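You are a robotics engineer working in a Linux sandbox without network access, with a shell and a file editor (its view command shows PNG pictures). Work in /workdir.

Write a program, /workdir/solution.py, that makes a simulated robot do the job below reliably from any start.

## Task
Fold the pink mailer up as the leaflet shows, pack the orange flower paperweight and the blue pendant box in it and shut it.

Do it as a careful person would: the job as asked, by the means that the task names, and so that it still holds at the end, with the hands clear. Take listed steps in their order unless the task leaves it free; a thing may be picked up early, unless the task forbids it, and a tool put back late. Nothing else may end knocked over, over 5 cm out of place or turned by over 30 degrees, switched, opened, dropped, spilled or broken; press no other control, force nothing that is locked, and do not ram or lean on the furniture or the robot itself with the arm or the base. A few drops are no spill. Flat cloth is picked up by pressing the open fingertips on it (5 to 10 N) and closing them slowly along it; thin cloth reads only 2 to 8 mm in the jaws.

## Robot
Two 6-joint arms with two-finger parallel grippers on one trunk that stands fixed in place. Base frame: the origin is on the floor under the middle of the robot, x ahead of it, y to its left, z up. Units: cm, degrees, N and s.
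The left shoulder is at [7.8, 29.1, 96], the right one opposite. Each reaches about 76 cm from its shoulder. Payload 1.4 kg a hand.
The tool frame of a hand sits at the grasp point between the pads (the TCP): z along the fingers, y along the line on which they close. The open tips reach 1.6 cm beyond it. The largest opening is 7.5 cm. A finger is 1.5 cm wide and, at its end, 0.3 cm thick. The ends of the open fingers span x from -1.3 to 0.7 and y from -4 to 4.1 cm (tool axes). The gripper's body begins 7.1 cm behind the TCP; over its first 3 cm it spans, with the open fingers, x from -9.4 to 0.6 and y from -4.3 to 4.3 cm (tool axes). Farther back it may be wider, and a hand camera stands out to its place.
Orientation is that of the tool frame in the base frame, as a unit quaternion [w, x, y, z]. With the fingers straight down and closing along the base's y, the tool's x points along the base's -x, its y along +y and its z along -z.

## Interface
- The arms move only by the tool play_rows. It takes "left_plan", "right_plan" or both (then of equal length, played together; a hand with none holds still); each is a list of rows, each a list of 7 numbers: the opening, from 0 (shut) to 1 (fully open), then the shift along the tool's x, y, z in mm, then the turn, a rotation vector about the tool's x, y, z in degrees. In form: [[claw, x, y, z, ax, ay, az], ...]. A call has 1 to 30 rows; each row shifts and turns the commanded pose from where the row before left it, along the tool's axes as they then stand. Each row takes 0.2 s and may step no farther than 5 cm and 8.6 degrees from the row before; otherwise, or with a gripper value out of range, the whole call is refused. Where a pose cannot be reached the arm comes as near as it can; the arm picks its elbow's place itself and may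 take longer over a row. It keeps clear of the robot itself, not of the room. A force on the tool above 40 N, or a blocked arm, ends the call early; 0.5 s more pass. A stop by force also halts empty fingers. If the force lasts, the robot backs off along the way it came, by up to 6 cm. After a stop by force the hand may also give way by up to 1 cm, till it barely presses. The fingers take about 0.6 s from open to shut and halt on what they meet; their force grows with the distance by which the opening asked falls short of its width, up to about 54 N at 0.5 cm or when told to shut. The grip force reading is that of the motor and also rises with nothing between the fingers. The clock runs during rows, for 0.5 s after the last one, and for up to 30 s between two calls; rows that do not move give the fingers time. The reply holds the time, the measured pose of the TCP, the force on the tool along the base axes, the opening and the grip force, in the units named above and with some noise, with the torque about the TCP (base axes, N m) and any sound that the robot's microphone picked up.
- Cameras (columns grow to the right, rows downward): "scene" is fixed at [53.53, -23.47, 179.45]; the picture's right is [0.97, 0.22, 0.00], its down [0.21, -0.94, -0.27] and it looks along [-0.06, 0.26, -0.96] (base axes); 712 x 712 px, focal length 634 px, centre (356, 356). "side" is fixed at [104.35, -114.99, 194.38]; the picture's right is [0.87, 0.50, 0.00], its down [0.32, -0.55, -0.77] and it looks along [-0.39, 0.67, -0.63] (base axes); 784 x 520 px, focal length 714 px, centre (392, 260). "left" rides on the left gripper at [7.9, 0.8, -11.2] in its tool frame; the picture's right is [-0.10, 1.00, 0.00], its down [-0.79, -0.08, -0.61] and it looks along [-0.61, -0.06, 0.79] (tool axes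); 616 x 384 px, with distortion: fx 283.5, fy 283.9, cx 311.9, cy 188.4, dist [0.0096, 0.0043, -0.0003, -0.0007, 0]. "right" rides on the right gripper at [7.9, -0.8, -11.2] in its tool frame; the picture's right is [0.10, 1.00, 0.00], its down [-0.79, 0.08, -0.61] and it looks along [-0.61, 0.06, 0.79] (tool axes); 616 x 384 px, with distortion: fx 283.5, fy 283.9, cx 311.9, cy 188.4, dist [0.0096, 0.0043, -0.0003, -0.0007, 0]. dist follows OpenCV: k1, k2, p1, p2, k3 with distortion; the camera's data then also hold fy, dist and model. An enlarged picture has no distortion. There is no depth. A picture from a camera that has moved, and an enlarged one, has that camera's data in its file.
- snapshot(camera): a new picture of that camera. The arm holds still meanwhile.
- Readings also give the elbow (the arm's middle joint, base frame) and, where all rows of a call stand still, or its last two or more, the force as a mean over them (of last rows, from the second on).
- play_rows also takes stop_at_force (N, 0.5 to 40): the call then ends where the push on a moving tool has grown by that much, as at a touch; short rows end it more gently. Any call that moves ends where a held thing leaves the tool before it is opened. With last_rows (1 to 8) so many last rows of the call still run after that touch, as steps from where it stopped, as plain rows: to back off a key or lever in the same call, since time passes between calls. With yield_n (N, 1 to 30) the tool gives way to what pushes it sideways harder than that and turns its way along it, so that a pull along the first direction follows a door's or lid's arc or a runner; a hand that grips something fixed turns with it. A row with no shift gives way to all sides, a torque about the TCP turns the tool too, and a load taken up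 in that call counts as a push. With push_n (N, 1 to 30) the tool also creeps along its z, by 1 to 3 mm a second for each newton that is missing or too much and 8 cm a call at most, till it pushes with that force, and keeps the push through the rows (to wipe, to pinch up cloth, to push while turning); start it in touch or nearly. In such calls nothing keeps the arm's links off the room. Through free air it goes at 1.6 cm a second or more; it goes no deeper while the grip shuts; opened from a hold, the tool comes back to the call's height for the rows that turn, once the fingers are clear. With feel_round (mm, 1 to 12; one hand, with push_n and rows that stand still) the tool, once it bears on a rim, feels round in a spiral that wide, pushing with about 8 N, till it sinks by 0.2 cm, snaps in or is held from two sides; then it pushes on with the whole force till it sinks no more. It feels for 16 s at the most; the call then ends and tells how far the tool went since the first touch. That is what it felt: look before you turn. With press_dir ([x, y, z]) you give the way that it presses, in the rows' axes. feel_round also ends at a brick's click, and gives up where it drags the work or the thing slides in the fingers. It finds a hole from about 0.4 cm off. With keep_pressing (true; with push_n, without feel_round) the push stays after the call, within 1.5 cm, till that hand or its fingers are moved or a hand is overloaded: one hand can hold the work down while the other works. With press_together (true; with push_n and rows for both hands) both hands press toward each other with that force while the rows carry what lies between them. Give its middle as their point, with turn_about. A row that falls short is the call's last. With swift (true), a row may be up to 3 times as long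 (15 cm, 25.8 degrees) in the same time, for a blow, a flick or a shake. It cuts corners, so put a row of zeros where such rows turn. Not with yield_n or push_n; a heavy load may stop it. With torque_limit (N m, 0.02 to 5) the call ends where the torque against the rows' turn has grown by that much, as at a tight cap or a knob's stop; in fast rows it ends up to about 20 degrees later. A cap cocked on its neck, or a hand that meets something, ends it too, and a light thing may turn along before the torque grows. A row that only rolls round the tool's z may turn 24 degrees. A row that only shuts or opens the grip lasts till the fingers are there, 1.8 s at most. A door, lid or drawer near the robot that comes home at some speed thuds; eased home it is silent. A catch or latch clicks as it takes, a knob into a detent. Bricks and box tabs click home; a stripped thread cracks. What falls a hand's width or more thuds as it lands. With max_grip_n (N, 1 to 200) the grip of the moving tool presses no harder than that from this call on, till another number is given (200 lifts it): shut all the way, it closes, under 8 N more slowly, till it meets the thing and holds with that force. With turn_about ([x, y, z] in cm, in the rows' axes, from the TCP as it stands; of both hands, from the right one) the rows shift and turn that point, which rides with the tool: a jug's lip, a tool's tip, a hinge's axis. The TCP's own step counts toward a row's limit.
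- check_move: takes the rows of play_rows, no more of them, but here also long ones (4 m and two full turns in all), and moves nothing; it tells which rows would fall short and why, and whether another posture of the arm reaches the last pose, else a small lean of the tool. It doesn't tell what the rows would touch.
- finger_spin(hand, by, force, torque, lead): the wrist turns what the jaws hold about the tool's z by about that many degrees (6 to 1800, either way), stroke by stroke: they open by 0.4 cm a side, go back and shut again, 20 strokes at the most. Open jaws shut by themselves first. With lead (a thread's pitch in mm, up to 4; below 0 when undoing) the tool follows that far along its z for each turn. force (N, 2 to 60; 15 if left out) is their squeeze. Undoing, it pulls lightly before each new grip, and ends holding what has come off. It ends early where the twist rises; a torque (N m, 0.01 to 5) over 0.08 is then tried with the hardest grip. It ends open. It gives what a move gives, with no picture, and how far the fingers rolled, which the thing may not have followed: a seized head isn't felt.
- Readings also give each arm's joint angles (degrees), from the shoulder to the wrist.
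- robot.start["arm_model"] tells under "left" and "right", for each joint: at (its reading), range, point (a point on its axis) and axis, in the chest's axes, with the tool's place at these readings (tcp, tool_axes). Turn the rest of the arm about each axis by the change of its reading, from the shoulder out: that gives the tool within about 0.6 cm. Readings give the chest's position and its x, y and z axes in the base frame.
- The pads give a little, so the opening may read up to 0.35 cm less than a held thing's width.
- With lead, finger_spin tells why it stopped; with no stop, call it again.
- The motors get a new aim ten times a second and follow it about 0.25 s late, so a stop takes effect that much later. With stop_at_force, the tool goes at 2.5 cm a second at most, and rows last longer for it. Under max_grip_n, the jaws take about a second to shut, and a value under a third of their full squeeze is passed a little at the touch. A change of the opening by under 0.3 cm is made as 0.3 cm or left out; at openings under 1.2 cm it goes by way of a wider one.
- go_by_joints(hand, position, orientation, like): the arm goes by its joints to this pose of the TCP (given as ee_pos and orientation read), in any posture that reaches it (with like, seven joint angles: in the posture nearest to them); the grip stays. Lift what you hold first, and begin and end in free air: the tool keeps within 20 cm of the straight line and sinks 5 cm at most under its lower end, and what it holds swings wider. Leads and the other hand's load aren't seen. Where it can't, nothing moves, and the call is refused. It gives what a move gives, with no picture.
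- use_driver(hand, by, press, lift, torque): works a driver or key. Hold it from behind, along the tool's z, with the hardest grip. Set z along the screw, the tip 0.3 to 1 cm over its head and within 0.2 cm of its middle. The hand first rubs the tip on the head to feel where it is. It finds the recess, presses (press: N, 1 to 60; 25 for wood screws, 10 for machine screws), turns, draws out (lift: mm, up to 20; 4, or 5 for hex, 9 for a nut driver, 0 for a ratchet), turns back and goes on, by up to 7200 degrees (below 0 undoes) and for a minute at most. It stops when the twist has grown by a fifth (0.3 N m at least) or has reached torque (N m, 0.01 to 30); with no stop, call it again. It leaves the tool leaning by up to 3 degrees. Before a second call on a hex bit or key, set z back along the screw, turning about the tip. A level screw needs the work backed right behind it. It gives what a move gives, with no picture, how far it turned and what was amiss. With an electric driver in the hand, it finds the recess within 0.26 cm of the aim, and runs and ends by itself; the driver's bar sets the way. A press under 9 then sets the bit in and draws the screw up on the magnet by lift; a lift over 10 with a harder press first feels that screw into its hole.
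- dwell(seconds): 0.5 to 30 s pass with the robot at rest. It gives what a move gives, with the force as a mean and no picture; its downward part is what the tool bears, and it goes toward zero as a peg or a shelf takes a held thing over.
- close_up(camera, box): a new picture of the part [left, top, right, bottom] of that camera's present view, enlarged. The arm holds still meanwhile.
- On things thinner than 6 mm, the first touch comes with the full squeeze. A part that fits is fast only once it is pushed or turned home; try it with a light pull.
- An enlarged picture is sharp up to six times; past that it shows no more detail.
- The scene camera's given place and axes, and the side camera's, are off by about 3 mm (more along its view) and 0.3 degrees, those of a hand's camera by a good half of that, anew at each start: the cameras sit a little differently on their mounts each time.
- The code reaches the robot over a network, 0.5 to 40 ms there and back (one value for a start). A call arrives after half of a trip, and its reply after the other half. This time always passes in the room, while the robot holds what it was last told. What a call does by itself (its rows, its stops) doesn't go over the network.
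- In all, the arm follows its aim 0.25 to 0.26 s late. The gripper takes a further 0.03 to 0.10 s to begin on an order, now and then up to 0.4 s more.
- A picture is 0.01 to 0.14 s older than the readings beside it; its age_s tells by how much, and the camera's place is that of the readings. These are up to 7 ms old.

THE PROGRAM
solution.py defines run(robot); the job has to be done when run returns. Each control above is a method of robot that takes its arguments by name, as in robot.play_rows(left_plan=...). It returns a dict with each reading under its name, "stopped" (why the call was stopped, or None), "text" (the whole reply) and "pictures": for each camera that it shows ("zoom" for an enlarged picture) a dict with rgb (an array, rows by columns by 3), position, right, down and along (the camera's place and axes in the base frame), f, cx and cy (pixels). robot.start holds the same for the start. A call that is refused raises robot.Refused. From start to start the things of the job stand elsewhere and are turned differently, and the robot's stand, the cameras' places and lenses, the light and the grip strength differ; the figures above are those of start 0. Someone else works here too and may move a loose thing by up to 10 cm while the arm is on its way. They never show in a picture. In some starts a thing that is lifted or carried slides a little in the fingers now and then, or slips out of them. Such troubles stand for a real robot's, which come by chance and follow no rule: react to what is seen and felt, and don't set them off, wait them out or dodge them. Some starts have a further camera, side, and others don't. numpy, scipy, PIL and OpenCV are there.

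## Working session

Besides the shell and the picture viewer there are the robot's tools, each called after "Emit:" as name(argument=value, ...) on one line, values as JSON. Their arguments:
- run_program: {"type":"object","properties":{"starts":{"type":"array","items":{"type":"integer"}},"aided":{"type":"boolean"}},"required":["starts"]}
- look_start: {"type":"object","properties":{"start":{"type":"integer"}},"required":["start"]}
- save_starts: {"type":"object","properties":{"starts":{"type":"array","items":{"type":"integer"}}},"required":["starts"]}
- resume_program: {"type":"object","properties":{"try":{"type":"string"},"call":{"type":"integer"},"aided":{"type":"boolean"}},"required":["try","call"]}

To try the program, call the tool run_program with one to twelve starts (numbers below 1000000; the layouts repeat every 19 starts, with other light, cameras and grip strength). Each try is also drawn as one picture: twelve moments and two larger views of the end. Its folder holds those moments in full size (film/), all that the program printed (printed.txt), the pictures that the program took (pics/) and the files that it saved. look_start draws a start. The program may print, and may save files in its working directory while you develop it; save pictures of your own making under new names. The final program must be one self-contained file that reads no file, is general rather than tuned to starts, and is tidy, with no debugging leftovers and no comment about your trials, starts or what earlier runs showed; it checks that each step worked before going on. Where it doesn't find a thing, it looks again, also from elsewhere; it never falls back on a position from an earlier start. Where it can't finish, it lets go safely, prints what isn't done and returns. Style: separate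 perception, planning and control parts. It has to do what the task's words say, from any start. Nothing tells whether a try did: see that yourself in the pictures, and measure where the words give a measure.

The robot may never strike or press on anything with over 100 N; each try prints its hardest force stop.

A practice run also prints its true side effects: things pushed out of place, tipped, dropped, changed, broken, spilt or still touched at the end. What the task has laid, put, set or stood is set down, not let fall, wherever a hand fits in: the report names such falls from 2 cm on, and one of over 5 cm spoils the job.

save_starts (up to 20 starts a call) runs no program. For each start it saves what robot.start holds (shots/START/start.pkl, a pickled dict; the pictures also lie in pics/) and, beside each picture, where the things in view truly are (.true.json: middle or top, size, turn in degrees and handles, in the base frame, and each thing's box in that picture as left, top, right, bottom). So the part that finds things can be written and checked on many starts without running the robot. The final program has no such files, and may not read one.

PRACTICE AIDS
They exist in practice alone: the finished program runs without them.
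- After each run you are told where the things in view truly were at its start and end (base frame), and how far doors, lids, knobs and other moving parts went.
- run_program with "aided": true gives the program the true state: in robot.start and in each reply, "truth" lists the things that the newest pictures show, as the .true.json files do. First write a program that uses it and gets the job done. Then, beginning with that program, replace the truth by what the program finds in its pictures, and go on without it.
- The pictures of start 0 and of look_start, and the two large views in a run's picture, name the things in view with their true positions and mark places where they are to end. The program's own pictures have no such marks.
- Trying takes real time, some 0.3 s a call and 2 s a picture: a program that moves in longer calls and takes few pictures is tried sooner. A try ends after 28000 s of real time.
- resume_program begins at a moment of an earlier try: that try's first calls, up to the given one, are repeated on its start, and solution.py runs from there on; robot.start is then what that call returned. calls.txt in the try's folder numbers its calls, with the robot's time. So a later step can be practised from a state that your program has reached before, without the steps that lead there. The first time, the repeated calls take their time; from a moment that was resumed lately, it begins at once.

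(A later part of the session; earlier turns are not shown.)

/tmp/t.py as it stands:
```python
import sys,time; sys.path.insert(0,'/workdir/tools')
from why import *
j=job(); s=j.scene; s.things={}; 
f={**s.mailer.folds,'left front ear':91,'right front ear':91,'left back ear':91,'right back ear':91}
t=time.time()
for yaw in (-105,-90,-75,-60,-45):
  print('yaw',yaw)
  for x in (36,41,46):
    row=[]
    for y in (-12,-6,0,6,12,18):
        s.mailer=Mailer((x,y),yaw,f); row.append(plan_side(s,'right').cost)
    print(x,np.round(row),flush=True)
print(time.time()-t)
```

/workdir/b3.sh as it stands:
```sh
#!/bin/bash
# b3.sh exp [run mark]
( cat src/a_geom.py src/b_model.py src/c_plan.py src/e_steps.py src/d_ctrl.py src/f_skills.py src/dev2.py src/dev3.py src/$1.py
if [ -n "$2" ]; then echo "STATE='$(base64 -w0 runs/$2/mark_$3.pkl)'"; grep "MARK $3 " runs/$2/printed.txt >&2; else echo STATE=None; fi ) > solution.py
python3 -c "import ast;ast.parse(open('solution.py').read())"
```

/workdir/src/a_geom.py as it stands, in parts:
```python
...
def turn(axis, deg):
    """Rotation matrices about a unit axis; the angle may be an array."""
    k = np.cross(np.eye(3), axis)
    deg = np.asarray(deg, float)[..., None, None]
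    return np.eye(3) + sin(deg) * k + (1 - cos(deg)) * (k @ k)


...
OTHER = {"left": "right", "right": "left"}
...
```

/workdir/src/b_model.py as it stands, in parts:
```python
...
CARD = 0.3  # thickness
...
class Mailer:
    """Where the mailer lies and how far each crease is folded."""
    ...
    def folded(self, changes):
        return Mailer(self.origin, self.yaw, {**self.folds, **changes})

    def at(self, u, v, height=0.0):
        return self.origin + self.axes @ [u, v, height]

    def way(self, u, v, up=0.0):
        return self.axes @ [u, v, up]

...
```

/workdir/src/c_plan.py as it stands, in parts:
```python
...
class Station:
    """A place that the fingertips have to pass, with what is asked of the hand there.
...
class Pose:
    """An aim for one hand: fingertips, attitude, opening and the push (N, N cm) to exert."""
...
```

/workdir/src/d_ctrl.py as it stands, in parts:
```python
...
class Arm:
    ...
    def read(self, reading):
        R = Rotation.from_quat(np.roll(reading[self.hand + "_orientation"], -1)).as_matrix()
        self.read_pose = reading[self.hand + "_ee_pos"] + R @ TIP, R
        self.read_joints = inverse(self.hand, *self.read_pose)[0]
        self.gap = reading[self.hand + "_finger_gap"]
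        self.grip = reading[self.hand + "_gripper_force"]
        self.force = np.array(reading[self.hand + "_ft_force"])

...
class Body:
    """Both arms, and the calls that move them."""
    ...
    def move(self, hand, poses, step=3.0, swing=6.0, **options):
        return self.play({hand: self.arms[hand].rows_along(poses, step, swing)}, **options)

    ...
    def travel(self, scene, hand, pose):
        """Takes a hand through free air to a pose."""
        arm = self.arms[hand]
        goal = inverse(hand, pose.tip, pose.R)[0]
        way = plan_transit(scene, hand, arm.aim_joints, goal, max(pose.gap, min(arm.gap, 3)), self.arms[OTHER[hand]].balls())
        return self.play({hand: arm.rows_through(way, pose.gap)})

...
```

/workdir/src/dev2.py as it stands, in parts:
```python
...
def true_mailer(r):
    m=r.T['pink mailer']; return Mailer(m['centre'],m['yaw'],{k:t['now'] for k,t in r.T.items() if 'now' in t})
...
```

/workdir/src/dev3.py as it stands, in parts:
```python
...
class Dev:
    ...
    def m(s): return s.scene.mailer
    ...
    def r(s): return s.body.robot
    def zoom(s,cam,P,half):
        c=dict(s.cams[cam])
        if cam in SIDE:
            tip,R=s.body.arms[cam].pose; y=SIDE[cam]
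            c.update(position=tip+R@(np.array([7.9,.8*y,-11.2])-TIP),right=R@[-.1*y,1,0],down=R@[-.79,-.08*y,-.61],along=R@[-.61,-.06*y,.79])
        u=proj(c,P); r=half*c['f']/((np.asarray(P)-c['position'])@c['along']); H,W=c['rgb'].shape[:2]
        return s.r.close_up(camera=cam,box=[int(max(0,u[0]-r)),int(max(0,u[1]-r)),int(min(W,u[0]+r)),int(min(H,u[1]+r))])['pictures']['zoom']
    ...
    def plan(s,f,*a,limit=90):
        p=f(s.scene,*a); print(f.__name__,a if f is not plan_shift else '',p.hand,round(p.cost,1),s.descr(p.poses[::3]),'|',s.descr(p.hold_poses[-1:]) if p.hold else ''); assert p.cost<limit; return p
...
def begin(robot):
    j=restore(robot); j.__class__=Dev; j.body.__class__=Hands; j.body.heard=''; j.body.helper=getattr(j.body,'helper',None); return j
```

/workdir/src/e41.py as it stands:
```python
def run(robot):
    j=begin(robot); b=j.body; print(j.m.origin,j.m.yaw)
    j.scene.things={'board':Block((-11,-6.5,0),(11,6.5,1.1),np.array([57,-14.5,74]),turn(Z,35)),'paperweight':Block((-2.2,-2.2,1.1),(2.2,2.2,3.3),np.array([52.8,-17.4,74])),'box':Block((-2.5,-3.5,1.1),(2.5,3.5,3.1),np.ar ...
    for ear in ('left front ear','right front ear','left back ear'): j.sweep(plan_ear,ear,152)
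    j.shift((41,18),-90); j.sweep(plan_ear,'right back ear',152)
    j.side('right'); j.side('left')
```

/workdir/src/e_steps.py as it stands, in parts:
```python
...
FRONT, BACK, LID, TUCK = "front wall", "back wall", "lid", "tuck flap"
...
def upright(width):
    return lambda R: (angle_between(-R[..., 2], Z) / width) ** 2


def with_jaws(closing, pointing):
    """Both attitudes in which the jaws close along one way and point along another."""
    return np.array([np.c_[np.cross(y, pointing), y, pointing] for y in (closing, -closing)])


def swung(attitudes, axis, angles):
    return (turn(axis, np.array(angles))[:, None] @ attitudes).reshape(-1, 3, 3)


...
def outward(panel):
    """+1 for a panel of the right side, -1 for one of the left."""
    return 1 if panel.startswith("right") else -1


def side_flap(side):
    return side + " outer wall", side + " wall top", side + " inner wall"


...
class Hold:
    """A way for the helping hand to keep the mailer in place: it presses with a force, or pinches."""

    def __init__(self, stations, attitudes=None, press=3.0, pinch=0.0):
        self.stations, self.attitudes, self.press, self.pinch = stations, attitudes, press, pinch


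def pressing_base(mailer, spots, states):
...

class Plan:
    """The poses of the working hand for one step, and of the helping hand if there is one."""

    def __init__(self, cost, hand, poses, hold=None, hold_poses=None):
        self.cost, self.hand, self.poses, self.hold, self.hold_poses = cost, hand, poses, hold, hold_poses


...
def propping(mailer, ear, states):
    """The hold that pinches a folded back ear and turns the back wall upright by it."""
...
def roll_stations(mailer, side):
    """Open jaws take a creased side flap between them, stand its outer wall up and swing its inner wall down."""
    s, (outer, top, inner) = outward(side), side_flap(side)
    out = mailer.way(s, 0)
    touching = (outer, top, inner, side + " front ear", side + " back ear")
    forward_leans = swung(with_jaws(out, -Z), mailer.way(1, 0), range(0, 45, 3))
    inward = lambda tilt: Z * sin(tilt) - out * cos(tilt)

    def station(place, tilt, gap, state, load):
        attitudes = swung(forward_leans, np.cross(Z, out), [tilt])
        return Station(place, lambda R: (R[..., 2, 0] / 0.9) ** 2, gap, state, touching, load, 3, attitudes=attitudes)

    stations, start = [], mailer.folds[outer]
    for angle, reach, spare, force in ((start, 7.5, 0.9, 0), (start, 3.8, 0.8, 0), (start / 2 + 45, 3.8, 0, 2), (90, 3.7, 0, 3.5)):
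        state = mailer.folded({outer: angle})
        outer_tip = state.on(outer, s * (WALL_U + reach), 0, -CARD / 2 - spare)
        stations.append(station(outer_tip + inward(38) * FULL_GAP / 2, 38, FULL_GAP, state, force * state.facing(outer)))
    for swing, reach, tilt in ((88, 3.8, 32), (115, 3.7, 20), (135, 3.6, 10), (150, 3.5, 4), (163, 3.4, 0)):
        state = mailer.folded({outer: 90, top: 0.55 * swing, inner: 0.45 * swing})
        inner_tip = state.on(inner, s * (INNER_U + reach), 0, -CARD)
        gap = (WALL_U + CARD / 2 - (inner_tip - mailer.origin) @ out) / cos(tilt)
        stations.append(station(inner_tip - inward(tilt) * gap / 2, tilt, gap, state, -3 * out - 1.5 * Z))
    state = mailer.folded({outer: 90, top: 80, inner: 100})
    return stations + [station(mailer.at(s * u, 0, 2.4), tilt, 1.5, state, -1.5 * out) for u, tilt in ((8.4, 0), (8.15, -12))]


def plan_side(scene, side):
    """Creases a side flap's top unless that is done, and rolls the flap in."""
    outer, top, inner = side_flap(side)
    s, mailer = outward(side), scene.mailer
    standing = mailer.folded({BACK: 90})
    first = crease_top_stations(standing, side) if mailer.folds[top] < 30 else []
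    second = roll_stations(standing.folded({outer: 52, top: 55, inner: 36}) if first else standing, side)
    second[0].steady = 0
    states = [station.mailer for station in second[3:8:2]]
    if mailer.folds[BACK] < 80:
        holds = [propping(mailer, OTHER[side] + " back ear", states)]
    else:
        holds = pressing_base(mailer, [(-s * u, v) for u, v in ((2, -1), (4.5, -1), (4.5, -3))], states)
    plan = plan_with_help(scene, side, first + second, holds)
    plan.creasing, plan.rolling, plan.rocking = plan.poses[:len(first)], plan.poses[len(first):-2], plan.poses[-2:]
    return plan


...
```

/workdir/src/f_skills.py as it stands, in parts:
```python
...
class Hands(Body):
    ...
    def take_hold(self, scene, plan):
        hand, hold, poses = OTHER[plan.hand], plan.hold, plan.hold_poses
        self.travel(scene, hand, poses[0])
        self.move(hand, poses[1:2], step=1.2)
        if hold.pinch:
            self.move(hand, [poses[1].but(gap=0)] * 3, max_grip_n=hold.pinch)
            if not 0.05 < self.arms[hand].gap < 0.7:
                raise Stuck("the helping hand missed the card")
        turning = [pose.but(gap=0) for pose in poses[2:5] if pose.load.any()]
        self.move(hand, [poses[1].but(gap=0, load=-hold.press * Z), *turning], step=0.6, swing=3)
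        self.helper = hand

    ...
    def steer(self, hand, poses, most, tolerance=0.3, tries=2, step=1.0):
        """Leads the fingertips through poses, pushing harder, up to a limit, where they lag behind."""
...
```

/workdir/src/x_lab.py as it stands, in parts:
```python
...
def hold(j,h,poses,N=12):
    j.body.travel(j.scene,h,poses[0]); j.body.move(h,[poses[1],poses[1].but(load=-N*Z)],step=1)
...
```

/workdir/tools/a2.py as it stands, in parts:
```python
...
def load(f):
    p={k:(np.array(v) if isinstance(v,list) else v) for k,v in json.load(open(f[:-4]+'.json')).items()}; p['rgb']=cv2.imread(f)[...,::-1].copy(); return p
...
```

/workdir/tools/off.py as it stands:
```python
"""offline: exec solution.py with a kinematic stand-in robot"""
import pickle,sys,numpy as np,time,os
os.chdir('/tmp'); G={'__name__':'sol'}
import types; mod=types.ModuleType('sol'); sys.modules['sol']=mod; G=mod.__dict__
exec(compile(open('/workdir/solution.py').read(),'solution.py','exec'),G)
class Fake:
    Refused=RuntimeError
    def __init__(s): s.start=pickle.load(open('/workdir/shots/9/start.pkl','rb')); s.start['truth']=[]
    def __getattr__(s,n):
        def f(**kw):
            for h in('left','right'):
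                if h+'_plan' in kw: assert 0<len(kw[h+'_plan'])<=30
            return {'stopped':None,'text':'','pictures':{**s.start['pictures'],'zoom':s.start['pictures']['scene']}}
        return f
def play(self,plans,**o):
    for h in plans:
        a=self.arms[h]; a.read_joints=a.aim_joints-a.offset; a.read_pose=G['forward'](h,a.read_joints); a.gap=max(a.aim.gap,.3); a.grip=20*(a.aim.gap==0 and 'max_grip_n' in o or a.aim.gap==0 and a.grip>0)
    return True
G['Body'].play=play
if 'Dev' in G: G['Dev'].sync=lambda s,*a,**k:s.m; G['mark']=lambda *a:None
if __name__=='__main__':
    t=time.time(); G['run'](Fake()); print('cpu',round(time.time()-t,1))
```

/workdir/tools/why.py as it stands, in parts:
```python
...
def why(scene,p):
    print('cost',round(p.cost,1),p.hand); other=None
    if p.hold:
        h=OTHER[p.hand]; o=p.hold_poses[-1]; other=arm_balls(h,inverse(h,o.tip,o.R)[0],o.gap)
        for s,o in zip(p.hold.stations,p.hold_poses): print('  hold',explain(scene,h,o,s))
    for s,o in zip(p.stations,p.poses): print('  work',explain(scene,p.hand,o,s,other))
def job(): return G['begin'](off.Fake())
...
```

```bash
cd /workdir && cat src/e36.py; cat runs/064_start9/printed.txt | cut -c1-220
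```

```text
def prop_option(j,ear,states):
    m=j.m; K='back wall'; s=1 if 'right' in ear else -1; k0=m.folds[K]; m=m.folded({ear:90}); g=lambda mm:mm.on(ear,s*11.1,7.6); T=(ear,ear.replace('back','front')); U=m.way(1,0)
    A=np.array([turn(U,l)@np.c_[np.cross(y,-Z),y,-Z] for l in range(-20,31,4) for y in(U,-U)]); up=lambda a:turn(U,a-k0)
    st=[Station(lambda R:g(m)-4.5*R[...,2],ANY,3,touching=T),Station(g(m),ANY,3,touching=T,steady=50)]
    st+=[Station(g(m.folded({K:min(a,93)})),ANY,.3,m.folded({K:min(a,90)}),T,-f*Z,50,up(a)) for a,f in(((k0+75)/2,6),(75,12),(93,15))]
    return st+[Station(g(m.folded({K:92})),ANY,.3,mm,T,-15*Z,50,up(93)) for mm in states],A
def iron_stations(m,side,v=-1):
    s=1 if side=='right' else -1; out=m.way(s,0); ax=np.cross(out,Z); O,T,I=(side+x for x in(' outer wall',' wall top',' inner wall')); TT=(O,T,I,side+' front ear',side+' back ear')
    A=lambda lean:np.array([turn(Z,w)@turn(ax,-lean)@np.c_[np.cross(y,-Z),y,-Z] for w in range(-36,37,6) for y in(out,-out)]); lk=lambda R:(R[...,0]@out/.4)**2
    S=lambda P,lean,mm,t=TT,k=3:Station(P,lk,0,mm,t,steady=k,attitudes=A(lean))
    st=[S(m.at(s*u,v,z+.2),42,m,TT if z<1 else ()) for u,z in((21.3,2.5),(21,.15),(18.4,.15))]
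    for o,t,i,r,lean in((12,8,36,2.8,45),(32,8,38,2.7,55),(55,8,36,2.6,65),(78,7,33,2.6,75),(90,10,45,2.4,80),(90,12,58,2.2,83)):
        mm=m.folded({O:o,T:t,I:i}); n=-mm.facing(I); st.append(S(lambda R,P=mm.on(I,s*(INNER_U+r),v),n=n:P+n*(CARD/2+tip_reach(R,n))[...,None],lean,mm))
    st+=[S(m.at(s*7.1,v,6.6),83,m.folded({O:90,T:17,I:75})),S(m.at(s*6.8,v,5.9),80,m.folded({O:90,T:90,I:40}))]
    return st,None
def noter(j,h):
    s=-SIDE[h]; m=j.m; O,T,I=(h+x for x in(' outer wall',' wall top',' inner wall'))
    def note(t,hand=h,cam=h):
        j.zoom(cam,m.at(s*8,0,5),6); mm=true_mailer(j.r); arm=j.body.arms[hand]
        print('  ',t,[j.r.T[x]['now'] for x in(O,T,I)],j.loc(hand),'F',arm.force@m.axes,((mm.origin-m.origin)@m.axes)[:2],mm.yaw-m.yaw)
    return note


def unpress(j,h):
    b=j.body; a=b.arms[h].aim.but(load=NO_LOAD); b.move(h,[a,a.but(2*Z),a.but(3*Z-4*a.R[:,2])],step=1)
def jaw_stations(m,side,v=0):
    s=1 if side=='right' else -1; out=m.way(s,0); ax=np.cross(Z,out); O,T,I=(side+x for x in(' outer wall',' wall top',' inner wall'))
    A=lambda t:np.array([turn(ax,t)@turn(m.way(1,0),l)@np.c_[np.cross(y,-Z),y,-Z] for l in range(0,45,3) for y in(out,-out)]); TT=(O,T,I,side+' front ear',side+' back ear'); st=[]; lk=lambda R:(R[...,2,0]/.6)**2
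    inw=lambda t:Z*sin(t)-out*cos(t)
    for o,r,c,L in((52,7.5,.8,0),(52,3.8,.7,0),(70,3.8,0,2),(90,3.7,0,3.5)):
        mm=m.folded({O:o,T:55,I:36}); st.append(Station(mm.on(O,s*(WALL_U+r),v,-.15-c)+inw(38)*3.75,lk,7.5,mm,TT,L*mm.facing(O),steady=3,attitudes=A(38)))
    for tau,r,t,L in((88,3.8,32,3.5),(115,3.7,20,3.5),(135,3.6,10,3),(150,3.5,4,3),(165,3.4,0,3)):
        k=min(70,.6*tau); mm=m.folded({O:90,T:k,I:tau-k}); P=mm.on(I,s*(INNER_U+r),v,-.3); g=(WALL_U+.15-(P-m.origin)@out)/cos(t)
        st.append(Station(P-inw(t)*g/2,lk,g,mm,TT,-L*out-Z*1.5,steady=3,attitudes=A(t)))
    return st
def run(robot):
    j=begin(robot); b=j.body; h='right'; hh='left'; note=noter(j,h); s=1; m=j.m; wp=j.wp; out=m.way(s,0); ax=np.cross(Z,out)
    p=wp[-1]; arm=b.arms[h]
    at=lambda t,u,gap=0,z=0:Pose(p.tip+out*(u-(p.tip-m.origin)@out),turn(ax,t)@p.R,gap,-1.5*out+z*Z)
    print([inverse(h,at(t,8).tip,at(t,8).R)[1] for t in(0,-6,-12,-18)])
    b.move(h,[at(-12,7.7,2.6)],swing=3); note(('in',arm.gap,arm.grip))
    for t,u,G in((-12,7.9,5),(-12,8,7),(-6,8.2,7),(0,8.4,7),(-6,8.3,7),(-12,8.15,7),(0,8.4,9),(-12,8.15,9)):
        b.move(h,[at(t,u)]*3,swing=2,max_grip_n=G); note((t,G,arm.gap,arm.grip))
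    c=at(-12,8.15).but(load=NO_LOAD); both(j,h,[c],hh,1); b.move(h,[c.but(gap=3)]*3,max_grip_n=200); note('open'); j.c=c; mark(j,'CT')
[np.float64(21.781542273134825), np.float64(18.2753283601462), np.float64(14.089824981335436), np.float64(8.60543121212504)]
   ('in', 2.72, 8.0) [90.5, 93.7, 65.4] [7.6  0.09 2.71] F [14.86 -7.22  2.7 ] [-0.1  0.1] 1.0
   (-12, 5, 2.73, 9.0) [90.5, 93.4, 65.7] [7.6  0.19 2.74] F [-7.39  6.16  1.2 ] [-0.1  0.1] 2.0
   (-12, 7, 2.72, 8.4) [90.5, 92.7, 66.8] [7.63 0.2  2.71] F [-6.92  5.24  0.9 ] [-0.1  0.1] 2.0
   (-6, 7, 2.09, 5.4) [90.5, 81.9, 82.5] [7.65 0.36 2.64] F [-6.23  5.02 -1.4 ] [-0.1  0. ] 2.0
   (0, 7, 1.48, 4.6) [89.0, 75.9, 94.8] [7.81 0.41 2.7 ] F [-6.44  4.83 -0.4 ] [-0.1  0. ] 2.0
   (-6, 7, 1.53, 11.1) [90.5, 72.6, 98.2] [7.75 0.25 2.85] F [11.61 -5.71  1.3 ] [-0.1  0.1] 2.0
   (-12, 7, 1.88, 10.8) [90.6, 72.4, 98.5] [7.91 0.23 2.97] F [12.42 -5.24  2.4 ] [-0.1  0.1] 2.0
   (0, 9, 0.95, 7.8) [89.9, 71.0, 109.1] [7.95 0.38 2.6 ] F [-3.94  4.64 -1.4 ] [-0.1  0.1] 2.0
TEXT 363 ['heard: click']
   (-12, 9, 1.34, 13.8) [90.5, 80.1, 100.3] [8.2  0.21 2.91] F [15.78 -6.55  2.2 ] [-0.1  0.1] 2.0
   open [89.5, 79.9, 99.2] [8.31 0.3  2.97] F [ 3.05 -1.61  0.  ] [-0.1  0.1] 2.0
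MARK CT call 367 t 0
```

```bash
cd /workdir && python3 - <<'E'
s=open('src/e_steps.py').read()
s=s.replace("""    state = mailer.folded({outer: 90, top: 80, inner: 100})
    return stations + [station(mailer.at(s * u, 0, 2.4), tilt, 1.5, state, -1.5 * out) for u, tilt in ((8.4, 0), (8.15, -12))]
""","""    return stations + [station(mailer.at(s * 8.4, 0, 2.4), -5, 1.5, mailer.folded({outer: 90, top: 80, inner: 100}), -1.5 * out)]
""")
s=s.replace("""    plan.creasing, plan.rolling, plan.rocking = plan.poses[:len(first)], plan.poses[len(first):-2], plan.poses[-2:]
""","""    plan.creasing, plan.rolling, last = plan.poses[:len(first)], plan.poses[len(first):-1], plan.poses[-1]
    plan.rocking = [Pose(last.tip - mailer.way(s * shift, 0), turn(mailer.way(0, s), tilt) @ last.R, 0, last.load) for shift, tilt in ((0, 5), (0.25, -7))]
""")
open('src/e_steps.py','w').write(s)
E
./b3.sh e41 065_start9 LRIW; python3 /tmp/t.py
```

```text
yaw -105
36 [783. 800. 553. 577. 568. 405.]
41 [128. 277. 104.  99.  81.  66.]
46 [132. 112. 100.  87.  70.  64.]
yaw -90
36 [180. 173. 341. 215. 340.  90.]
41 [103.  92.  86.  60.  60.  45.]
46 [117.  89.  70.  59.  49.  40.]
yaw -75
36 [157. 158. 170. 163. 296.  86.]
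41 [ 98.  80.  70. 102.  47.  40.]
46 [125.  81.  59.  43.  38.  36.]
yaw -60
36 [343. 332. 306. 319. 311. 251.]
41 [193. 193.  89.  77.  62.  49.]
46 [798. 384. 135.  73.  67. 178.]
yaw -45
36 [1618.  512.  418.  272.  301.  429.]
41 [2844. 2438. 1189.  839. 1084. 1528.]
46 [3276. 3121. 2722. 2795. 2950. 2949.]
20.215552806854248MARK LRIW call 150 t 0
```

```bash
cd /workdir && sed -i 's/j.shift((41,18),-90)/j.shift((42,17),-84)/' src/e41.py && ./b3.sh e41 065_start9 LRIW && python3 tools/off.py | grep -v TEXT
```

```text
[39.1 12.8 74. ] -88.0
plan_ear ('left front ear', 152) left 10.9 16@-120/x-30 16@-120/x-30 16@-150/x-31 16@180/x-31 | 40@-5/x3
plan_ear ('right front ear', 152) right 5.1 8@-45/x-120 8@-45/x-120 8@-0/x-120 16@-0/x-119 | 40@-175/x177
plan_ear ('left back ear', 152) left 11.0 32@162/x3 32@162/x3 16@180/x-0 | 24@-0/x-118
plan_shift  left 0.4 3@-90/x180 3@-87/x-177 | 
plan_ear ('right back ear', 152) right 34.3 48@-13/x-71 48@-13/x-71 40@-15/x-68 40@-30/x-67 | 8@-90/x-60
plan_side ('right',) right 44.9 42@6/x-84 45@6/x-84 75@-6/x-96 83@-6/x-96 50@-50/x-114 47@-54/x-111 36@-85/x-93 | 51@-90/x-90
click False
plan_side ('left',) left 197.1 42@-174/x-84 45@-174/x-84 75@-156/x-66 83@-150/x-60 50@-130/x-66 47@-126/x-69 36@-95/x-87 | 40@-15/x4MARK LRIW call 150 t 0
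Traceback (most recent call last):
  File "/workdir/tools/off.py", line 22, in <module>
    t=time.time(); G['run'](Fake()); print('cpu',round(time.time()-t,1))
                   ~~~~~~~~^^^^^^^^
  File "solution.py", line 1168, in run
    j.side('right'); j.side('left')
                     ~~~~~~^^^^^^^^
  File "solution.py", line 1158, in side
    p=s.plan(plan_side,side,limit=limit); b=s.body; O,T,I=side_flap(side); b.take_hold(s.scene,p); s.scene.mailer=s.m.folded({BACK:90})
  File "solution.py", line 1146, in plan
    p=f(s.scene,*a); print(f.__name__,a if f is not plan_shift else '',p.hand,round(p.cost,1),s.descr(p.poses[::3]),'|',s.descr(p.hold_poses[-1:]) if p.hold else ''); assert p.cost<limit; return p
                                                                                                                                                                              ^^^^^^^^^^^^
AssertionError
```

```bash
cd /workdir && cat > /tmp/t.py <<'E'
import sys,time; sys.path.insert(0,'/workdir/tools')
from why import *
j=job(); s=j.scene; s.things={}; 
f={**s.mailer.folds,'left front ear':91,'right front ear':91,'left back ear':91,'right back ear':91,BACK:88,'right outer wall':90,'right wall top':80,'right inner wall':100}
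t=time.time()
for yaw in (-120,-105,-90,-75,-60):
  print('yaw',yaw)
  for x in (36,41,46):
    row=[]
    for y in (-18,-12,-6,0,6,12,18):
        s.mailer=Mailer((x,y),yaw,f); row.append(plan_side(s,'left').cost)
    print(x,np.round(row),flush=True)
print(time.time()-t)
s.mailer=Mailer((42,6),-84,f); why(s,plan_side(s,'left'))
E
python3 /tmp/t.py
```

```text
yaw -120
36 [234. 239. 220.  65. 131. 172. 860.]
41 [ 208.  213.   80.   85.  176.  188. 1246.]
46 [ 220.  212.   94.  146.  365.  737. 2623.]
yaw -105
36 [229. 230. 232. 192. 195.  98. 210.]
41 [ 71. 182. 184. 188.  76.  89. 149.]
46 [ 69. 184. 186. 190.  80.  89. 198.]
yaw -90
36 [249. 230. 261. 222. 227. 233. 249.]
41 [ 69. 201. 200. 184. 185. 194. 101.]
46 [ 55.  69. 199. 185. 185. 191.  75.]
yaw -75
36 [410. 577. 588. 562. 724. 834. 845.]
41 [232. 239. 240. 231. 208. 201. 196.]
46 [223.  90. 201. 207. 202.  72.  77.]
yaw -60
36 [1360. 1356. 1353. 1375. 1531. 1897. 1721.]
41 [703. 568. 588. 606. 530. 255. 244.]
46 [926. 294. 304. 495. 375. 207.  72.]
439.88970971107483
cost 183.0 left
  hold spare 33 q [ 38.  39. 105.   4.  64. -51.] like 1.1 room 1.8 [(2.3, 'front wall', 'finger8'), (2.4, 'right inner wall', 'finger8')]
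  hold spare 33 q [ 38.  43. 106.  -0.  64. -51.] like 0.3 room -0.1 [(0.5, 'right inner wall', 'palm'), (0.5, 'right wall top', 'palm')]
  hold spare 33 q [ 38.  43. 106.  -0.  64. -51.] like 0.3 room -0.1 [(0.5, 'right inner wall', 'palm'), (0.5, 'right wall top', 'palm')]
  hold spare 33 q [ 38.  43. 106.  -0.  64. -51.] like 0.3 room -0.1 [(0.5, 'right inner wall', 'palm'), (0.5, 'right wall top', 'palm')]
  work spare 35 q [-16.  40. 110.  33.  48.  -5.] like 0.1 room 5.1 [(3.9, 'table', 'finger3'), (7.5, 'beam', 'cam')] arms 21.2
  work spare 35 q [-16.  44. 111.  28.  48.  -5.] like 0.1 room 2.8 [(1.5, 'table', 'finger3'), (6.0, 'left inner wall', 'finger11')] arms 21.4
  work spare 36 q [-11.  43. 113.  23.  48.   1.] like 0.1 room 2.8 [(1.5, 'table', 'finger3'), (4.3, 'left inner wall', 'finger11')] arms 18.8
  work spare 36 q [-10.  38. 114.  25.  45.   3.] like 0.1 room 3.9 [(4.0, 'left inner wall', 'finger11'), (4.6, 'table', 'finger3')] arms 16.6
  work spare 33 q [-10.  38. 115.  24.  35.   4.] like 0.1 room 4.7 [(4.7, 'left inner wall', 'finger11'), (6.4, 'left lid wing', 'finger7')] arms 14.1
  work spare 23 q [ -8.  38. 118.  16.  25.   9.] like 0.1 room 5.5 [(4.6, 'left lid wing', 'finger7'), (5.9, 'left inner wall', 'finger11')] arms 11.1
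  work spare 18 q [ -5.  40. 133. -32.  20.  41.] like 0.3 room 4.2 [(3.6, 'left lid wing', 'finger10'), (4.4, 'front wall', 'finger3')] arms 8.1
  work spare 17 q [ -2.  48. 134. -59.  19.  59.] like 0.3 room 2.4 [(2.5, 'left lid wing', 'finger10'), (3.6, 'front wall', 'finger5')] arms 6.5
  work spare 14 q [ -2.  54. 134. -74.  17.  67.] like 0.3 room 2.3 [(2.7, 'left lid wing', 'finger13'), (3.3, 'table', 'palm')] arms 6.6
  work spare 14 q [ -3.  55. 133. -74.  17.  66.] like 0.3 room 2.1 [(2.7, 'table', 'palm'), (3.0, 'left lid wing', 'finger10')] arms 7.2
  work spare 17 q [ -2.  53. 133. -63.  19.  59.] like 0.3 room 1.9 [(2.5, 'table', 'palm'), (3.0, 'left lid wing', 'finger10')] arms 7.3
  work spare 26 q [  6.  13. 149. -28.  69.  34.] like 0.3 room 4.6 [(4.6, 'beam', 'cam'), (4.7, 'left lid wing', 'finger7')] arms 6.8
  work spare 26 q [ 11.  22. 149. -38.  72.  38.] like 0.3 room 3.1 [(3.4, 'table', 'finger3'), (3.7, 'left inner wall', 'finger11')] arms 5.5
  work spare 28 q [ 14.  19. 147. -35.  75.  40.] like 0.3 room 2.8 [(3.4, 'lid', 'finger14'), (3.6, 'left lid wing', 'palm')] arms 3.6
  work spare 29 q [ 17.  20. 146. -35.  77.  42.] like 0.3 room 2.3 [(2.9, 'tuck flap', 'finger14'), (3.1, 'lid', 'finger14')] arms 2.4
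  work spare 30 q [ 18.  20. 145. -31.  81.  39.] like 0.3 room 2.3 [(2.8, 'lid', 'finger14'), (3.0, 'left lid wing', 'finger14')] arms 3.8
  work spare 33 q [ 25.  21. 142. -26.  95.  36.] like 0.4 room 1.9 [(2.5, 'front wall', 'finger8'), (2.7, 'lid', 'finger14')] arms 3.0
  work spare 40 q [ 28.  23. 135. -13. 102.  33.] like 0.4 room 1.6 [(2.1, 'front wall', 'finger8'), (2.1, 'lid', 'finger14')] arms 2.0
  work spare 43 q [ 30.  24. 132.  -9. 107.  32.] like 0.4 room 1.6 [(1.8, 'front wall', 'finger8'), (2.1, 'left lid wing', 'finger14')] arms 1.6
  work spare 43 q [ 31.  26. 130.  -6. 111.  31.] like 0.4 room 1.6 [(1.7, 'front wall', 'finger8'), (2.1, 'left lid wing', 'finger14')] arms 1.2
  work spare 42 q [ 33.  27. 128.  -1. 115.  31.] like 0.4 room 1.6 [(1.7, 'front wall', 'finger8'), (2.1, 'left lid wing', 'finger14')] arms 0.8
```

```bash
cd /workdir && python3 - <<'E'
s=open('src/e_steps.py').read()
s=s.replace("""class Plan:
    \"\"\"The poses""","""def pinching_side(mailer, side, states):
    \"\"\"The holds that pinch a finished side wall from above.\"\"\"
    across, touching, holds = mailer.way(1, 0), (*side_flap(side), side + " front ear", side + " back ear"), []
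    attitudes = swung(with_jaws(across, -Z), across, range(-30, 61, 5))
    for v in (-1.5, 1):
        point = mailer.at(outward(side) * 8.45, v, 3.2)
        stations = [Station(lambda R, point=point: point - 4.5 * R[..., 2], upright(60), 3.5, mailer, touching),
                    Station(point, whichever, 3.5, mailer, touching, steady=30)]
        stations += [Station(point, whichever, 1, state, touching, steady=30) for state in states]
        holds.append(Hold(stations, attitudes, press=8, pinch=15, thickness=1))
    return holds


class Plan:
    \"\"\"The poses""")
s=s.replace("""    def __init__(self, stations, attitudes=None, press=3.0, pinch=0.0):
        self.stations, self.attitudes, self.press, self.pinch = stations, attitudes, press, pinch
""","""    def __init__(self, stations, attitudes=None, press=3.0, pinch=0.0, thickness=CARD):
        self.stations, self.attitudes, self.press, self.pinch, self.thickness = stations, attitudes, press, pinch, thickness
""")
s=s.replace("""    if mailer.folds[BACK] < 80:
        holds = [propping(mailer, OTHER[side] + " back ear", states)]
    else:
        holds = pressing_base(mailer, [(-s * u, v) for u, v in ((2, -1), (4.5, -1), (4.5, -3))], states)
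""","""    if mailer.folds[OTHER[side] + " outer wall"] < 80:
        holds = [propping(mailer, OTHER[side] + " back ear", states)]
    else:
        holds = pinching_side(mailer, OTHER[side], states)
""")
open('src/e_steps.py','w').write(s)
s=open('src/f_skills.py').read()
s=s.replace("if not 0.05 < self.arms[hand].gap < 0.7:","if not 0.05 < self.arms[hand].gap < hold.thickness + 0.5:")
open('src/f_skills.py','w').write(s)
E
./b3.sh e41 065_start9 LRIW
cat > /tmp/t.py <<'E'
import sys,time; sys.path.insert(0,'/workdir/tools')
from why import *
j=job(); s=j.scene; s.things={}; 
f={**s.mailer.folds,'left front ear':91,'right front ear':91,'left back ear':91,'right back ear':91,BACK:88,'right outer wall':90,'right wall top':80,'right inner wall':100}
t=time.time()
for yaw in (-105,-90,-75):
  print('yaw',yaw)
  for x in (41,46):
    row=[]
    for y in (-12,0,6,12,18):
        s.mailer=Mailer((x,y),yaw,f); row.append(plan_side(s,'left').cost)
    print(x,np.round(row),flush=True)
print(time.time()-t)
E
timeout 200 python3 /tmp/t.py
```

```text
yaw -105
41 [ 40.  48.  59.  83. 130.]
46 [ 31.  39.  49.  66. 184.]
yaw -90
41 [36. 43. 39. 45. 48.]
46 [31. 35. 33. 36. 40.]
yaw -75
41 [82. 55. 46. 46. 45.]
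46 [48. 44. 37. 33. 34.]
4.956655979156494MARK LRIW call 150 t 0
```

```bash
cd /workdir && python3 tools/off.py | grep -v TEXT
```

```text
[39.1 12.8 74. ] -88.0
plan_ear ('left front ear', 152) left 10.9 16@-120/x-30 16@-120/x-30 16@-150/x-31 16@180/x-31 | 40@-5/x3
plan_ear ('right front ear', 152) right 5.1 8@-45/x-120 8@-45/x-120 8@-0/x-120 16@-0/x-119 | 40@-175/x177
plan_ear ('left back ear', 152) left 11.0 32@162/x3 32@162/x3 16@180/x-0 | 24@-0/x-118
plan_shift  left 0.4 3@-90/x180 3@-87/x-177 | 
plan_ear ('right back ear', 152) right 34.3 48@-13/x-71 48@-13/x-71 40@-15/x-68 40@-30/x-67 | 8@-90/x-60
plan_side ('right',) right 44.9 42@6/x-84 45@6/x-84 75@-6/x-96 83@-6/x-96 50@-50/x-114 47@-54/x-111 36@-85/x-93 | 51@-90/x-90
click False
plan_side ('left',) left 42.5 42@-174/x-84 45@-174/x-84 75@-156/x-66 83@-150/x-60 50@-130/x-66 47@-126/x-69 36@-95/x-87 | 50@-90/x-90
click False
cpu 7.6
```

Emit:
resume_program(try="065_start9", call=150, aided=true)

```text
start 9: the program ran to its end; ended at 726 s after 214 calls; force stops 0; side effects: none; picture: runs/066_start9/film.png
truly, at the start (base frame, cm): pink mailer middle [41.8, 21.4, 74.1], turned -86.0 degrees; orange flower paperweight middle [52.8, -17.4, 76.2], turned -56.0 degrees; pink mailer inside top [42.2, 21.4, 74.3], turned -86.0 degrees; blue pendant box middle [61.5, -11.5, 76.1], turned -51.0 degrees; pink mailer front wall middle [34.1, 20.8, 74.1], turned to 0.0 degrees (shut 90.0, open 0.0); pink mailer left front ear middle [33.4, 31.5, 74.1], turned to -0.0 degrees (shut 90.0, open 0.0); pink mailer right front ear middle [35.0, 10.1, 74.1], turned to -0.0 degrees (shut 90.0, open 0.0); pink mailer left outer wall middle [41.0, 32.8, 74.1], turned to -0.0 degrees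 (shut 90.0, open 0.0); pink mailer right outer wall middle [42.7, 9.9, 74.1], turned to -0.0 degrees (shut 90.0, open 0.0); pink mailer left wall top middle [40.8, 35.8, 74.1], turned to -0.0 degrees (shut 90.0, open 0.0); pink mailer back wall middle [49.6, 21.9, 74.1], turned to -0.0 degrees (shut 90.0, open 0.0); pink mailer left inner wall middle [40.6, 38.7, 74.1], turned to -0.0 degrees (shut 90.0, open 0.0); pink mailer right wall top middle [42.9, 6.9, 74.1], turned to -0.0 degrees (shut 90.0, open 0.0); pink mailer left back ear middle [48.7, 32.6, 74.1], turned to 0.0 degrees (shut 90.0, open 0.0); pink mailer right back ear middle [50.3, 11.2, 74.1], turned to 0.0 degrees (shut 90.0, open 0.0); pink mailer right inner wall middle [43.1, 4.0, 74.1], turned to -0.0 degrees (shut 90.0, open 0.0)
truly, at the end (base frame, cm): pink mailer middle [40.9, 16.7, 74.1], turned -78.0 degrees; orange flower paperweight middle [52.8, -17.4, 76.2], turned -56.0 degrees; pink mailer inside top [41.3, 16.7, 74.3], turned -78.0 degrees; blue pendant box middle [61.5, -11.5, 76.1], turned -51.0 degrees; pink mailer tuck flap middle [47.1, 18.0, 91.7], turned to -0.0 degrees (shut 90.0, open 0.0); pink mailer left lid wing middle [44.7, 27.3, 84.5], turned to -1.3 degrees (shut 90.0, open 0.0); pink mailer lid middle [46.6, 17.8, 84.4], turned to -1.3 degrees (shut 90.0, open 0.0); pink mailer left wall top middle [39.1, 25.0, 79.5], turned to 80.0 degrees (shut 90.0, open 0.0); pink mailer left front ear middle [36.2, 24.4, 76.7], turned to 89.4 degrees (shut 90.0, open 0.0); pink mailer left inner wall middle [39.2, 24.6, 77.0], turned to 99.1 degrees (shut 90.0, open 0.0); pink mailer left outer wall middle [39.1, 25.3, 76.8], turned to 89.5 degrees (shut 90.0, open 0.0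); pink mailer left back ear middle [42.1, 25.6, 76.8], turned to 89.4 degrees (shut 90.0, open 0.0); pink mailer front wall middle [35.7, 15.6, 76.8], turned to 88.2 degrees (shut 90.0, open 0.0); pink mailer right lid wing middle [48.5, 8.4, 84.5], turned to -0.2 degrees (shut 90.0, open 0.0); pink mailer back wall middle [46.1, 17.7, 76.8], turned to 86.9 degrees (shut 90.0, open 0.0); pink mailer right front ear middle [39.7, 7.5, 76.7], turned to 83.9 degrees (shut 90.0, open 0.0)
truly, parts that move: pink mailer front wall turns from 90 (shut) to 0 (open) degrees: 0 at the start, 0 to 148 on the way, 88.2 at the end; pink mailer left front ear turns from 90 (shut) to 0 (open) degrees: -0 at the start, -33 to 155.9 on the way, 89.4 at the end; pink mailer right front ear turns from 90 (shut) to 0 (open) degrees: -0 at the start, -33 to 147 on the way, 83.9 at the end; pink mailer left outer wall turns from 90 (shut) to 0 (open) degrees: -0 at the start, -0.1 to 90.6 on the way, 89.5 at the end; pink mailer right outer wall turns from 90 (shut) to 0 (open) degrees: -0 at the start, -0.4 to 87.5 on the way, 29.4 at the end; pink mailer left wall top turns from 90 (shut) to 0 (open) degrees: -0 at the start, -0.5 to 96 on the way, 80 at the end; pink mailer back wall turns from 90 (shut) to 0 (open) degrees: -0 at the start, -0 to 92.8 on the way, 86.9 at the end; pink mailer left inner wall turns from 90 (shut) to 0 (open) degrees: -0 at the start, -0.1 to 109.7 on the way, 99.1 at the end
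[39.1 12.8 74. ] -88.0
plan_ear ('left front ear', 152) left 10.9 16@-120/x-30 16@-120/x-30 16@-150/x-31 16@180/x-31 | 40@-5/x3
LFE | moved [-0.1 -0.1] 0.0 tilt 0 FW=86 BW=41 RFE=-11 RIW=19 LFE=93 LBE=27 LIW=20
MARK LFE call 171 t 0
plan_ear ('right front ear', 152) right 4.9 8@-45/x-120 8@-45/x-120 8@-0/x-120 16@-0/x-119 | 40@-175/x177
RFE | moved [-0.02 -0.5 ] 1.0 tilt 0 FW=87 BW=41 RFE=88 RIW=19 LFE=93 LBE=27 LIW=20
MARK RFE call 193 t 0
plan_ear ('left back ear', 152) left 11.3 32@162/x3 32@162/x3 16@180/x-0 | 24@-0/x-118
LBE | moved [0.01 0.1 ] 0.0 tilt 0 FW=87 BW=40 RFE=88 RIW=19 LFE=93 LBE=90 LIW=20
MARK LBE call 210 t 0
plan_shift  left 0.4 3@-90/x-180 3@-88/x-178 | 
S | moved [0.12 0.19] 1.0 tilt 0 FW=86 BW=40 RFE=88 RIW=19 LFE=93 LBE=90 LIW=20
MARK S call 218 t 0
plan_ear ('right back ear', 152) right 38.4 48@-13/x-71 56@-11/x-75 40@-30/x-67 40@-30/x-67 | 8@-90/x-60
RBE | moved [0. 0.] 0.0 tilt 0 FW=86 BW=37 RFE=88 RBE=88 RIW=19 LFE=93 LBE=90 LIW=20
MARK RBE call 238 t 0
plan_side ('right',) right 44.5 42@6/x-84 45@6/x-84 75@-6/x-96 83@-6/x-96 50@-50/x-114 47@-54/x-111 36@-85/x-93 | 52@-90/x-90
creased | moved [-0.9 -0.8] -4.0 tilt 1 FW=86 BW=93 RFE=88 RBE=89 ROW=74 RWT=1 RIW=-10 LFE=92 LBE=96 LOW=3 LIW=20
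click False
RR | moved [-0.45 -0.35] 0.0 tilt 0 FW=87 BW=47 RFE=88 RBE=88 ROW=29 RIW=-10 LFE=91 LBE=90 LIW=20
MARK RR call 303 t 0
plan_side ('left',) left 116.2 42@-174/x-84 45@-174/x-84 75@-162/x-72 83@-156/x-66 50@-130/x-66 47@-126/x-69 36@-95/x-87 | 54@-90/x-90
creased | moved [ 0.65 -1.29] 7.0 tilt 0 FW=87 BW=79 RFE=86 RBE=96 ROW=29 RIW=-10 LFE=91 LBE=90 LOW=52 LWT=53 LIW=26
TEXT 356 ['heard: click']
click True
RL | moved [ 0.49 -0.97] 5.0 tilt 0 FW=88 BW=87 L=-1 RFE=84 RBE=88 ROW=29 RIW=-10 LFE=89 LBE=89 LOW=90 LWT=80 LIW=99 LLW=-1
MARK RL call 364 t 0
```

```bash
cd /workdir && ls runs/066_start9/pics runs/066_start9/film; sed -n '238,305p' runs/066_start9/calls.txt | cut -c1-150
```

```text
runs/066_start9/film:
00_57s.png
01_88s.png
02_110s.png
03_150s.png
04_176s.png
05_225s.png
06_271s.png
07_339s.png
08_406s.png
09_507s.png
10_596s.png
11_726s.png

runs/066_start9/pics:
186_zoom.json
186_zoom.png
209_zoom.json
209_zoom.png
233_zoom.json
233_zoom.png
252_zoom.json
252_zoom.png
260_zoom.json
260_zoom.png
282_zoom.json
282_zoom.png
310_zoom.json
310_zoom.png
351_zoom.json
351_zoom.png
377_zoom.json
377_zoom.png
414_zoom.json
414_zoom.png
238 518.2 s close_up
239 521.1 s play_rows
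240 522.5 s play_rows
241 524.8 s play_rows
242 529.8 s play_rows
243 532.9 s play_rows
244 534.6 s play_rows
245 536.0 s play_rows
246 536.7 s play_rows
247 538.0 s play_rows
248 538.8 s play_rows
249 540.1 s play_rows
250 540.8 s play_rows
251 542.4 s play_rows
252 543.6 s play_rows
253 544.7 s play_rows
254 545.5 s play_rows
255 546.2 s play_rows
256 546.9 s play_rows
257 547.6 s play_rows
258 548.5 s play_rows
259 549.2 s play_rows
260 549.9 s play_rows
261 553.9 s play_rows
262 564.4 s dwell
263 567.9 s play_rows
264 567.9 s close_up
265 570.9 s play_rows
266 571.6 s play_rows
267 572.3 s play_rows
268 574.2 s play_rows
269 574.9 s play_rows
270 576.3 s play_rows
271 577.0 s play_rows
272 578.1 s play_rows
273 579.0 s play_rows
274 580.1 s play_rows
275 580.8 s play_rows
276 582.0 s play_rows
277 582.7 s play_rows
278 583.8 s play_rows
279 584.5 s play_rows
280 585.5 s play_rows
281 586.7 s play_rows
282 587.4 s play_rows
283 588.2 s play_rows
284 589.4 s play_rows
285 591.6 s play_rows
286 593.8 s play_rows
287 595.9 s play_rows
288 598.0 s play_rows
289 600.2 s play_rows
290 602.3 s play_rows
291 604.5 s play_rows
292 606.6 s play_rows
293 608.9 s play_rows
294 611.0 s play_rows
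295 613.1 s play_rows
296 614.9 s play_rows
297 616.4 s play_rows
298 617.7 s play_rows
299 620.5 s play_rows
300 621.8 s play_rows
301 625.0 s play_rows
302 628.5 s play_rows
303 628.5 s close_up
304 632.4 s play_rows
305 633.8 s play_rows
```

```bash
cd /workdir && cat >> src/dev3.py <<'E'
def trace(j,cam,P,half,keys,every=1):
    play=Body.play; k=[0]
    def traced(s,plans,**o):
        ok=play(s,plans,**o); k[0]+=1
        if k[0]%every==0:
            j.zoom(cam,j.m.at(*P),half); t=true_mailer(j.r)
            print(' ',j.r.n,''.join(h[0] for h in plans),[t.folds[x] for x in keys],'L',(s.arms['left'].tip-t.origin)@t.axes,'R',(s.arms['right'].tip-t.origin)@t.axes,'moved',((t.origin-j.m.origin)@j.m.axes)[:2],round(t.yaw-j.m.yaw),'gaps',s.arms['left'].gap,s.arms['right'].gap)
        return ok
    Body.play=traced
    def off(): Body.play=play
    return off
E
cat > src/e42.py <<'E'
def run(robot):
    j=begin(robot); b=j.body; print(j.m.origin,j.m.yaw)
    p=j.plan(plan_side,'right'); off=trace(j,'side' if 'side' in j.cams else 'scene',(12,0,3),13,(BACK,'left back ear',*side_flap('right')))
    b.take_hold(j.scene,p); j.scene.mailer=j.m.folded({BACK:90}); poses=p.creasing
    b.travel(j.scene,'right',poses[0]); b.move('right',poses[1:2],step=1); b.move('right',poses[2:3],step=1); b.steer('right',poses[3:6],5)
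E
./b3.sh e42 066_start9 RBE; python3 - <<'E'
import pickle; print(pickle.load(open('/workdir/shots/9/start.pkl','rb'))['pictures'].keys())
E
```

```text
dict_keys(['scene', 'right', 'left', 'side'])MARK RBE call 238 t 0
```

Emit:
resume_program(try="066_start9", call=238, aided=true)

```text
start 9: the program ran to its end; ended at 543 s after 28 calls; force stops 0; side effects: pm box left back ear is still touched; pm box right inner is still touched; pm box left front ear is still touched; picture: runs/067_start9/film.png
truly, at the start (base frame, cm): pink mailer middle [41.8, 21.4, 74.1], turned -86.0 degrees; orange flower paperweight middle [52.8, -17.4, 76.2], turned -56.0 degrees; pink mailer inside top [42.2, 21.4, 74.3], turned -86.0 degrees; blue pendant box middle [61.5, -11.5, 76.1], turned -51.0 degrees; pink mailer front wall middle [34.1, 20.8, 74.1], turned to 0.0 degrees (shut 90.0, open 0.0); pink mailer left front ear middle [33.4, 31.5, 74.1], turned to -0.0 degrees (shut 90.0, open 0.0); pink mailer right front ear middle [35.0, 10.1, 74.1], turned to -0.0 degrees (shut 90.0, open 0.0); pink mailer left outer wall middle [41.0, 32.8, 74.1], turned to -0.0 degrees (shut 90.0, open 0.0); pink mailer right outer wall middle [42.7, 9.9, 74.1], turned to -0.0 degrees (shut 90.0, open 0.0); pink mailer left wall top middle [40.8, 35.8, 74.1], turned to -0.0 degrees (shut 90.0, open 0.0); pink mailer back wall middle [49.6, 21.9, 74.1], turned to -0.0 degrees (shut 90.0, open 0.0); pink mailer left inner wall middle [40.6, 38.7, 74.1], turned to -0.0 degrees (shut 90.0, open 0.0); pink mailer right wall top middle [42.9, 6.9, 74.1], turned to -0.0 degrees (shut 90.0, open 0.0); pink mailer left back ear middle [48.7, 32.6, 74.1], turned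 to 0.0 degrees (shut 90.0, open 0.0); pink mailer right back ear middle [50.3, 11.2, 74.1], turned to 0.0 degrees (shut 90.0, open 0.0); pink mailer right inner wall middle [43.1, 4.0, 74.1], turned to -0.0 degrees (shut 90.0, open 0.0)
truly, at the end (base frame, cm): pink mailer middle [42.3, 16.8, 74.4], turned -81.0 degrees; orange flower paperweight middle [52.8, -17.4, 76.2], turned -56.0 degrees; pink mailer inside top [42.7, 16.9, 74.5], turned -81.0 degrees; blue pendant box middle [61.5, -11.5, 76.1], turned -51.0 degrees; pink mailer left back ear middle [43.7, 25.7, 76.5], turned to 89.4 degrees (shut 90.0, open 0.0); pink mailer right inner wall middle [44.2, 5.1, 82.4], turned to 21.5 degrees (shut 90.0, open 0.0); pink mailer right wall top middle [44.2, 5.4, 79.6], turned to 3.2 degrees (shut 90.0, open 0.0); pink mailer left front ear middle [37.9, 24.6, 76.8], turned to 94.4 degrees (shut 90.0, open 0.0); pink mailer left outer wall middle [40.4, 28.2, 74.2], turned to 2.3 degrees (shut 90.0, open 0.0); pink mailer left wall top middle [40.0, 31.1, 74.2], turned to -0.2 degrees (shut 90.0, open 0.0); pink mailer right outer wall middle [43.9, 6.8, 76.9], turned to 59.9 degrees (shut 90.0, open 0.0); pink mailer right front ear middle [40.6, 7.9, 77.2], turned to 87.6 degrees (shut 90.0, open 0.0); pink mailer right lid wing middle [48.4, 8.3, 85.0], turned to 0.1 degrees (shut 90.0, open 0.0); pink mailer left lid wing middle [45.3, 27.3, 84.5], turned to 0.1 degrees (shut 90.0, open 0.0); pink mailer right back ear middle [46.4, 8.9, 77.0], turned to 88.3 degrees (shut 90.0, open 0.0); pink mailer left inner wall middle [39.5, 33.8, 75.2], turned to 20.2 degrees (shut 90.0, open 0.0)
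truly, parts that move: pink mailer front wall turns from 90 (shut) to 0 (open) degrees: 0 at the start, 0 to 87.1 on the way, 86 at the end; pink mailer left front ear turns from 90 (shut) to 0 (open) degrees: -0 at the start, -15.5 to 155.9 on the way, 94.4 at the end; pink mailer right front ear turns from 90 (shut) to 0 (open) degrees: -0 at the start, -15.5 to 147 on the way, 87.6 at the end; pink mailer left outer wall turns from 90 (shut) to 0 (open) degrees: -0 at the start, -0 to 2.3 on the way, 2.3 at the end; pink mailer right outer wall turns from 90 (shut) to 0 (open) degrees: -0 at the start, -0 to 59.9 on the way, 59.9 at the end; pink mailer left wall top turns from 90 (shut) to 0 (open) degrees: -0 at the start, -0.2 to -0 on the way, -0.2 at the end; pink mailer back wall turns from 90 (shut) to 0 (open) degrees: -0 at the start, -0 to 92.8 on the way, 92.8 at the end; pink mailer left inner wall turns from 90 (shut) to 0 (open) degrees: -0 at the start, -0 to 20.2 on the way, 20.2 at the end
[42.2 16.9 74. ] -83.0
plan_side ('right',) right 44.5 42@6/x-84 45@6/x-84 75@-6/x-96 83@-6/x-96 50@-50/x-114 47@-54/x-111 36@-85/x-93 | 52@-90/x-90
  240 l [37.1, 90.3, 0.0, -0.1, 19.3] L [-8.5   5.33  8.14] R [ 45.17 -15.82  37.89] moved [0. 0.] 0 gaps 3.0 0.0
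  242 l [37.1, 90.3, 0.0, -0.1, 19.3] L [-8.41  5.3   3.9 ] R [ 45.17 -15.83  37.88] moved [0. 0.] 0 gaps 3.0 0.0
  244 l [37.2, 89.6, 0.0, -0.1, 19.3] L [-8.36  5.34  3.57] R [ 44.77 -16.82  37.86] moved [0.12 0.19] 1 gaps 0.24 0.0
  246 l [92.8, 88.2, 0.0, -0.1, 19.3] L [-8.47  2.01  1.8 ] R [ 44.52 -17.56  37.81] moved [0.11 0.09] 2 gaps 0.24 0.0
  248 r [92.8, 88.2, 0.0, -0.1, 19.3] L [-8.47  2.01  1.8 ] R [21.78 -2.29  2.7 ] moved [0.11 0.09] 2 gaps 0.24 0.0
  250 r [92.8, 88.2, 0.0, -0.1, 19.3] L [-8.47  2.01  1.8 ] R [21.02 -2.22  0.39] moved [0.11 0.09] 2 gaps 0.24 0.0
  252 r [92.8, 88.2, -0.0, -0.3, 17.4] L [-8.53  2.01  1.8 ] R [19.63 -1.88  0.34] moved [0.11 0.09] 2 gaps 0.22 0.0
  254 rl [92.8, 88.2, -0.0, 6.3, 35.9] L [-8.56  2.01  1.81] R [18.39 -1.91  2.69] moved [0.11 0.09] 2 gaps 0.22 0.0
  256 rl [92.8, 88.3, 13.4, 10.3, 39.3] L [-8.35  2.07  1.86] R [16.17 -1.84  3.68] moved [0.11 0.09] 2 gaps 0.24 0.0
  258 rl [92.8, 88.8, 31.8, 7.9, 32.0] L [-8.32  1.99  1.79] R [14.78 -1.96  5.11] moved [0.11 0.09] 2 gaps 0.24 0.0
  260 rl [92.8, 88.9, 36.4, 7.5, 31.6] L [-8.32  1.98  1.78] R [14.44 -1.65  5.87] moved [0.11 0.09] 2 gaps 0.24 0.0
  262 rl [92.8, 89.1, 59.4, 3.6, 22.1] L [-8.43  1.99  1.8 ] R [12.02 -1.11  7.66] moved [0.11 0.09] 2 gaps 0.22 0.0
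  264 rl [92.8, 89.3, 59.8, 3.3, 21.6] L [-8.33  2.12  1.88] R [11.95 -1.18  7.73] moved [0.11 0.09] 2 gaps 0.22 0.0
  266 rl [92.8, 89.4, 59.9, 3.2, 21.5] L [-8.28  2.26  1.96] R [11.91 -1.31  7.85] moved [0.11 0.09] 2 gaps 0.24 0.0
```

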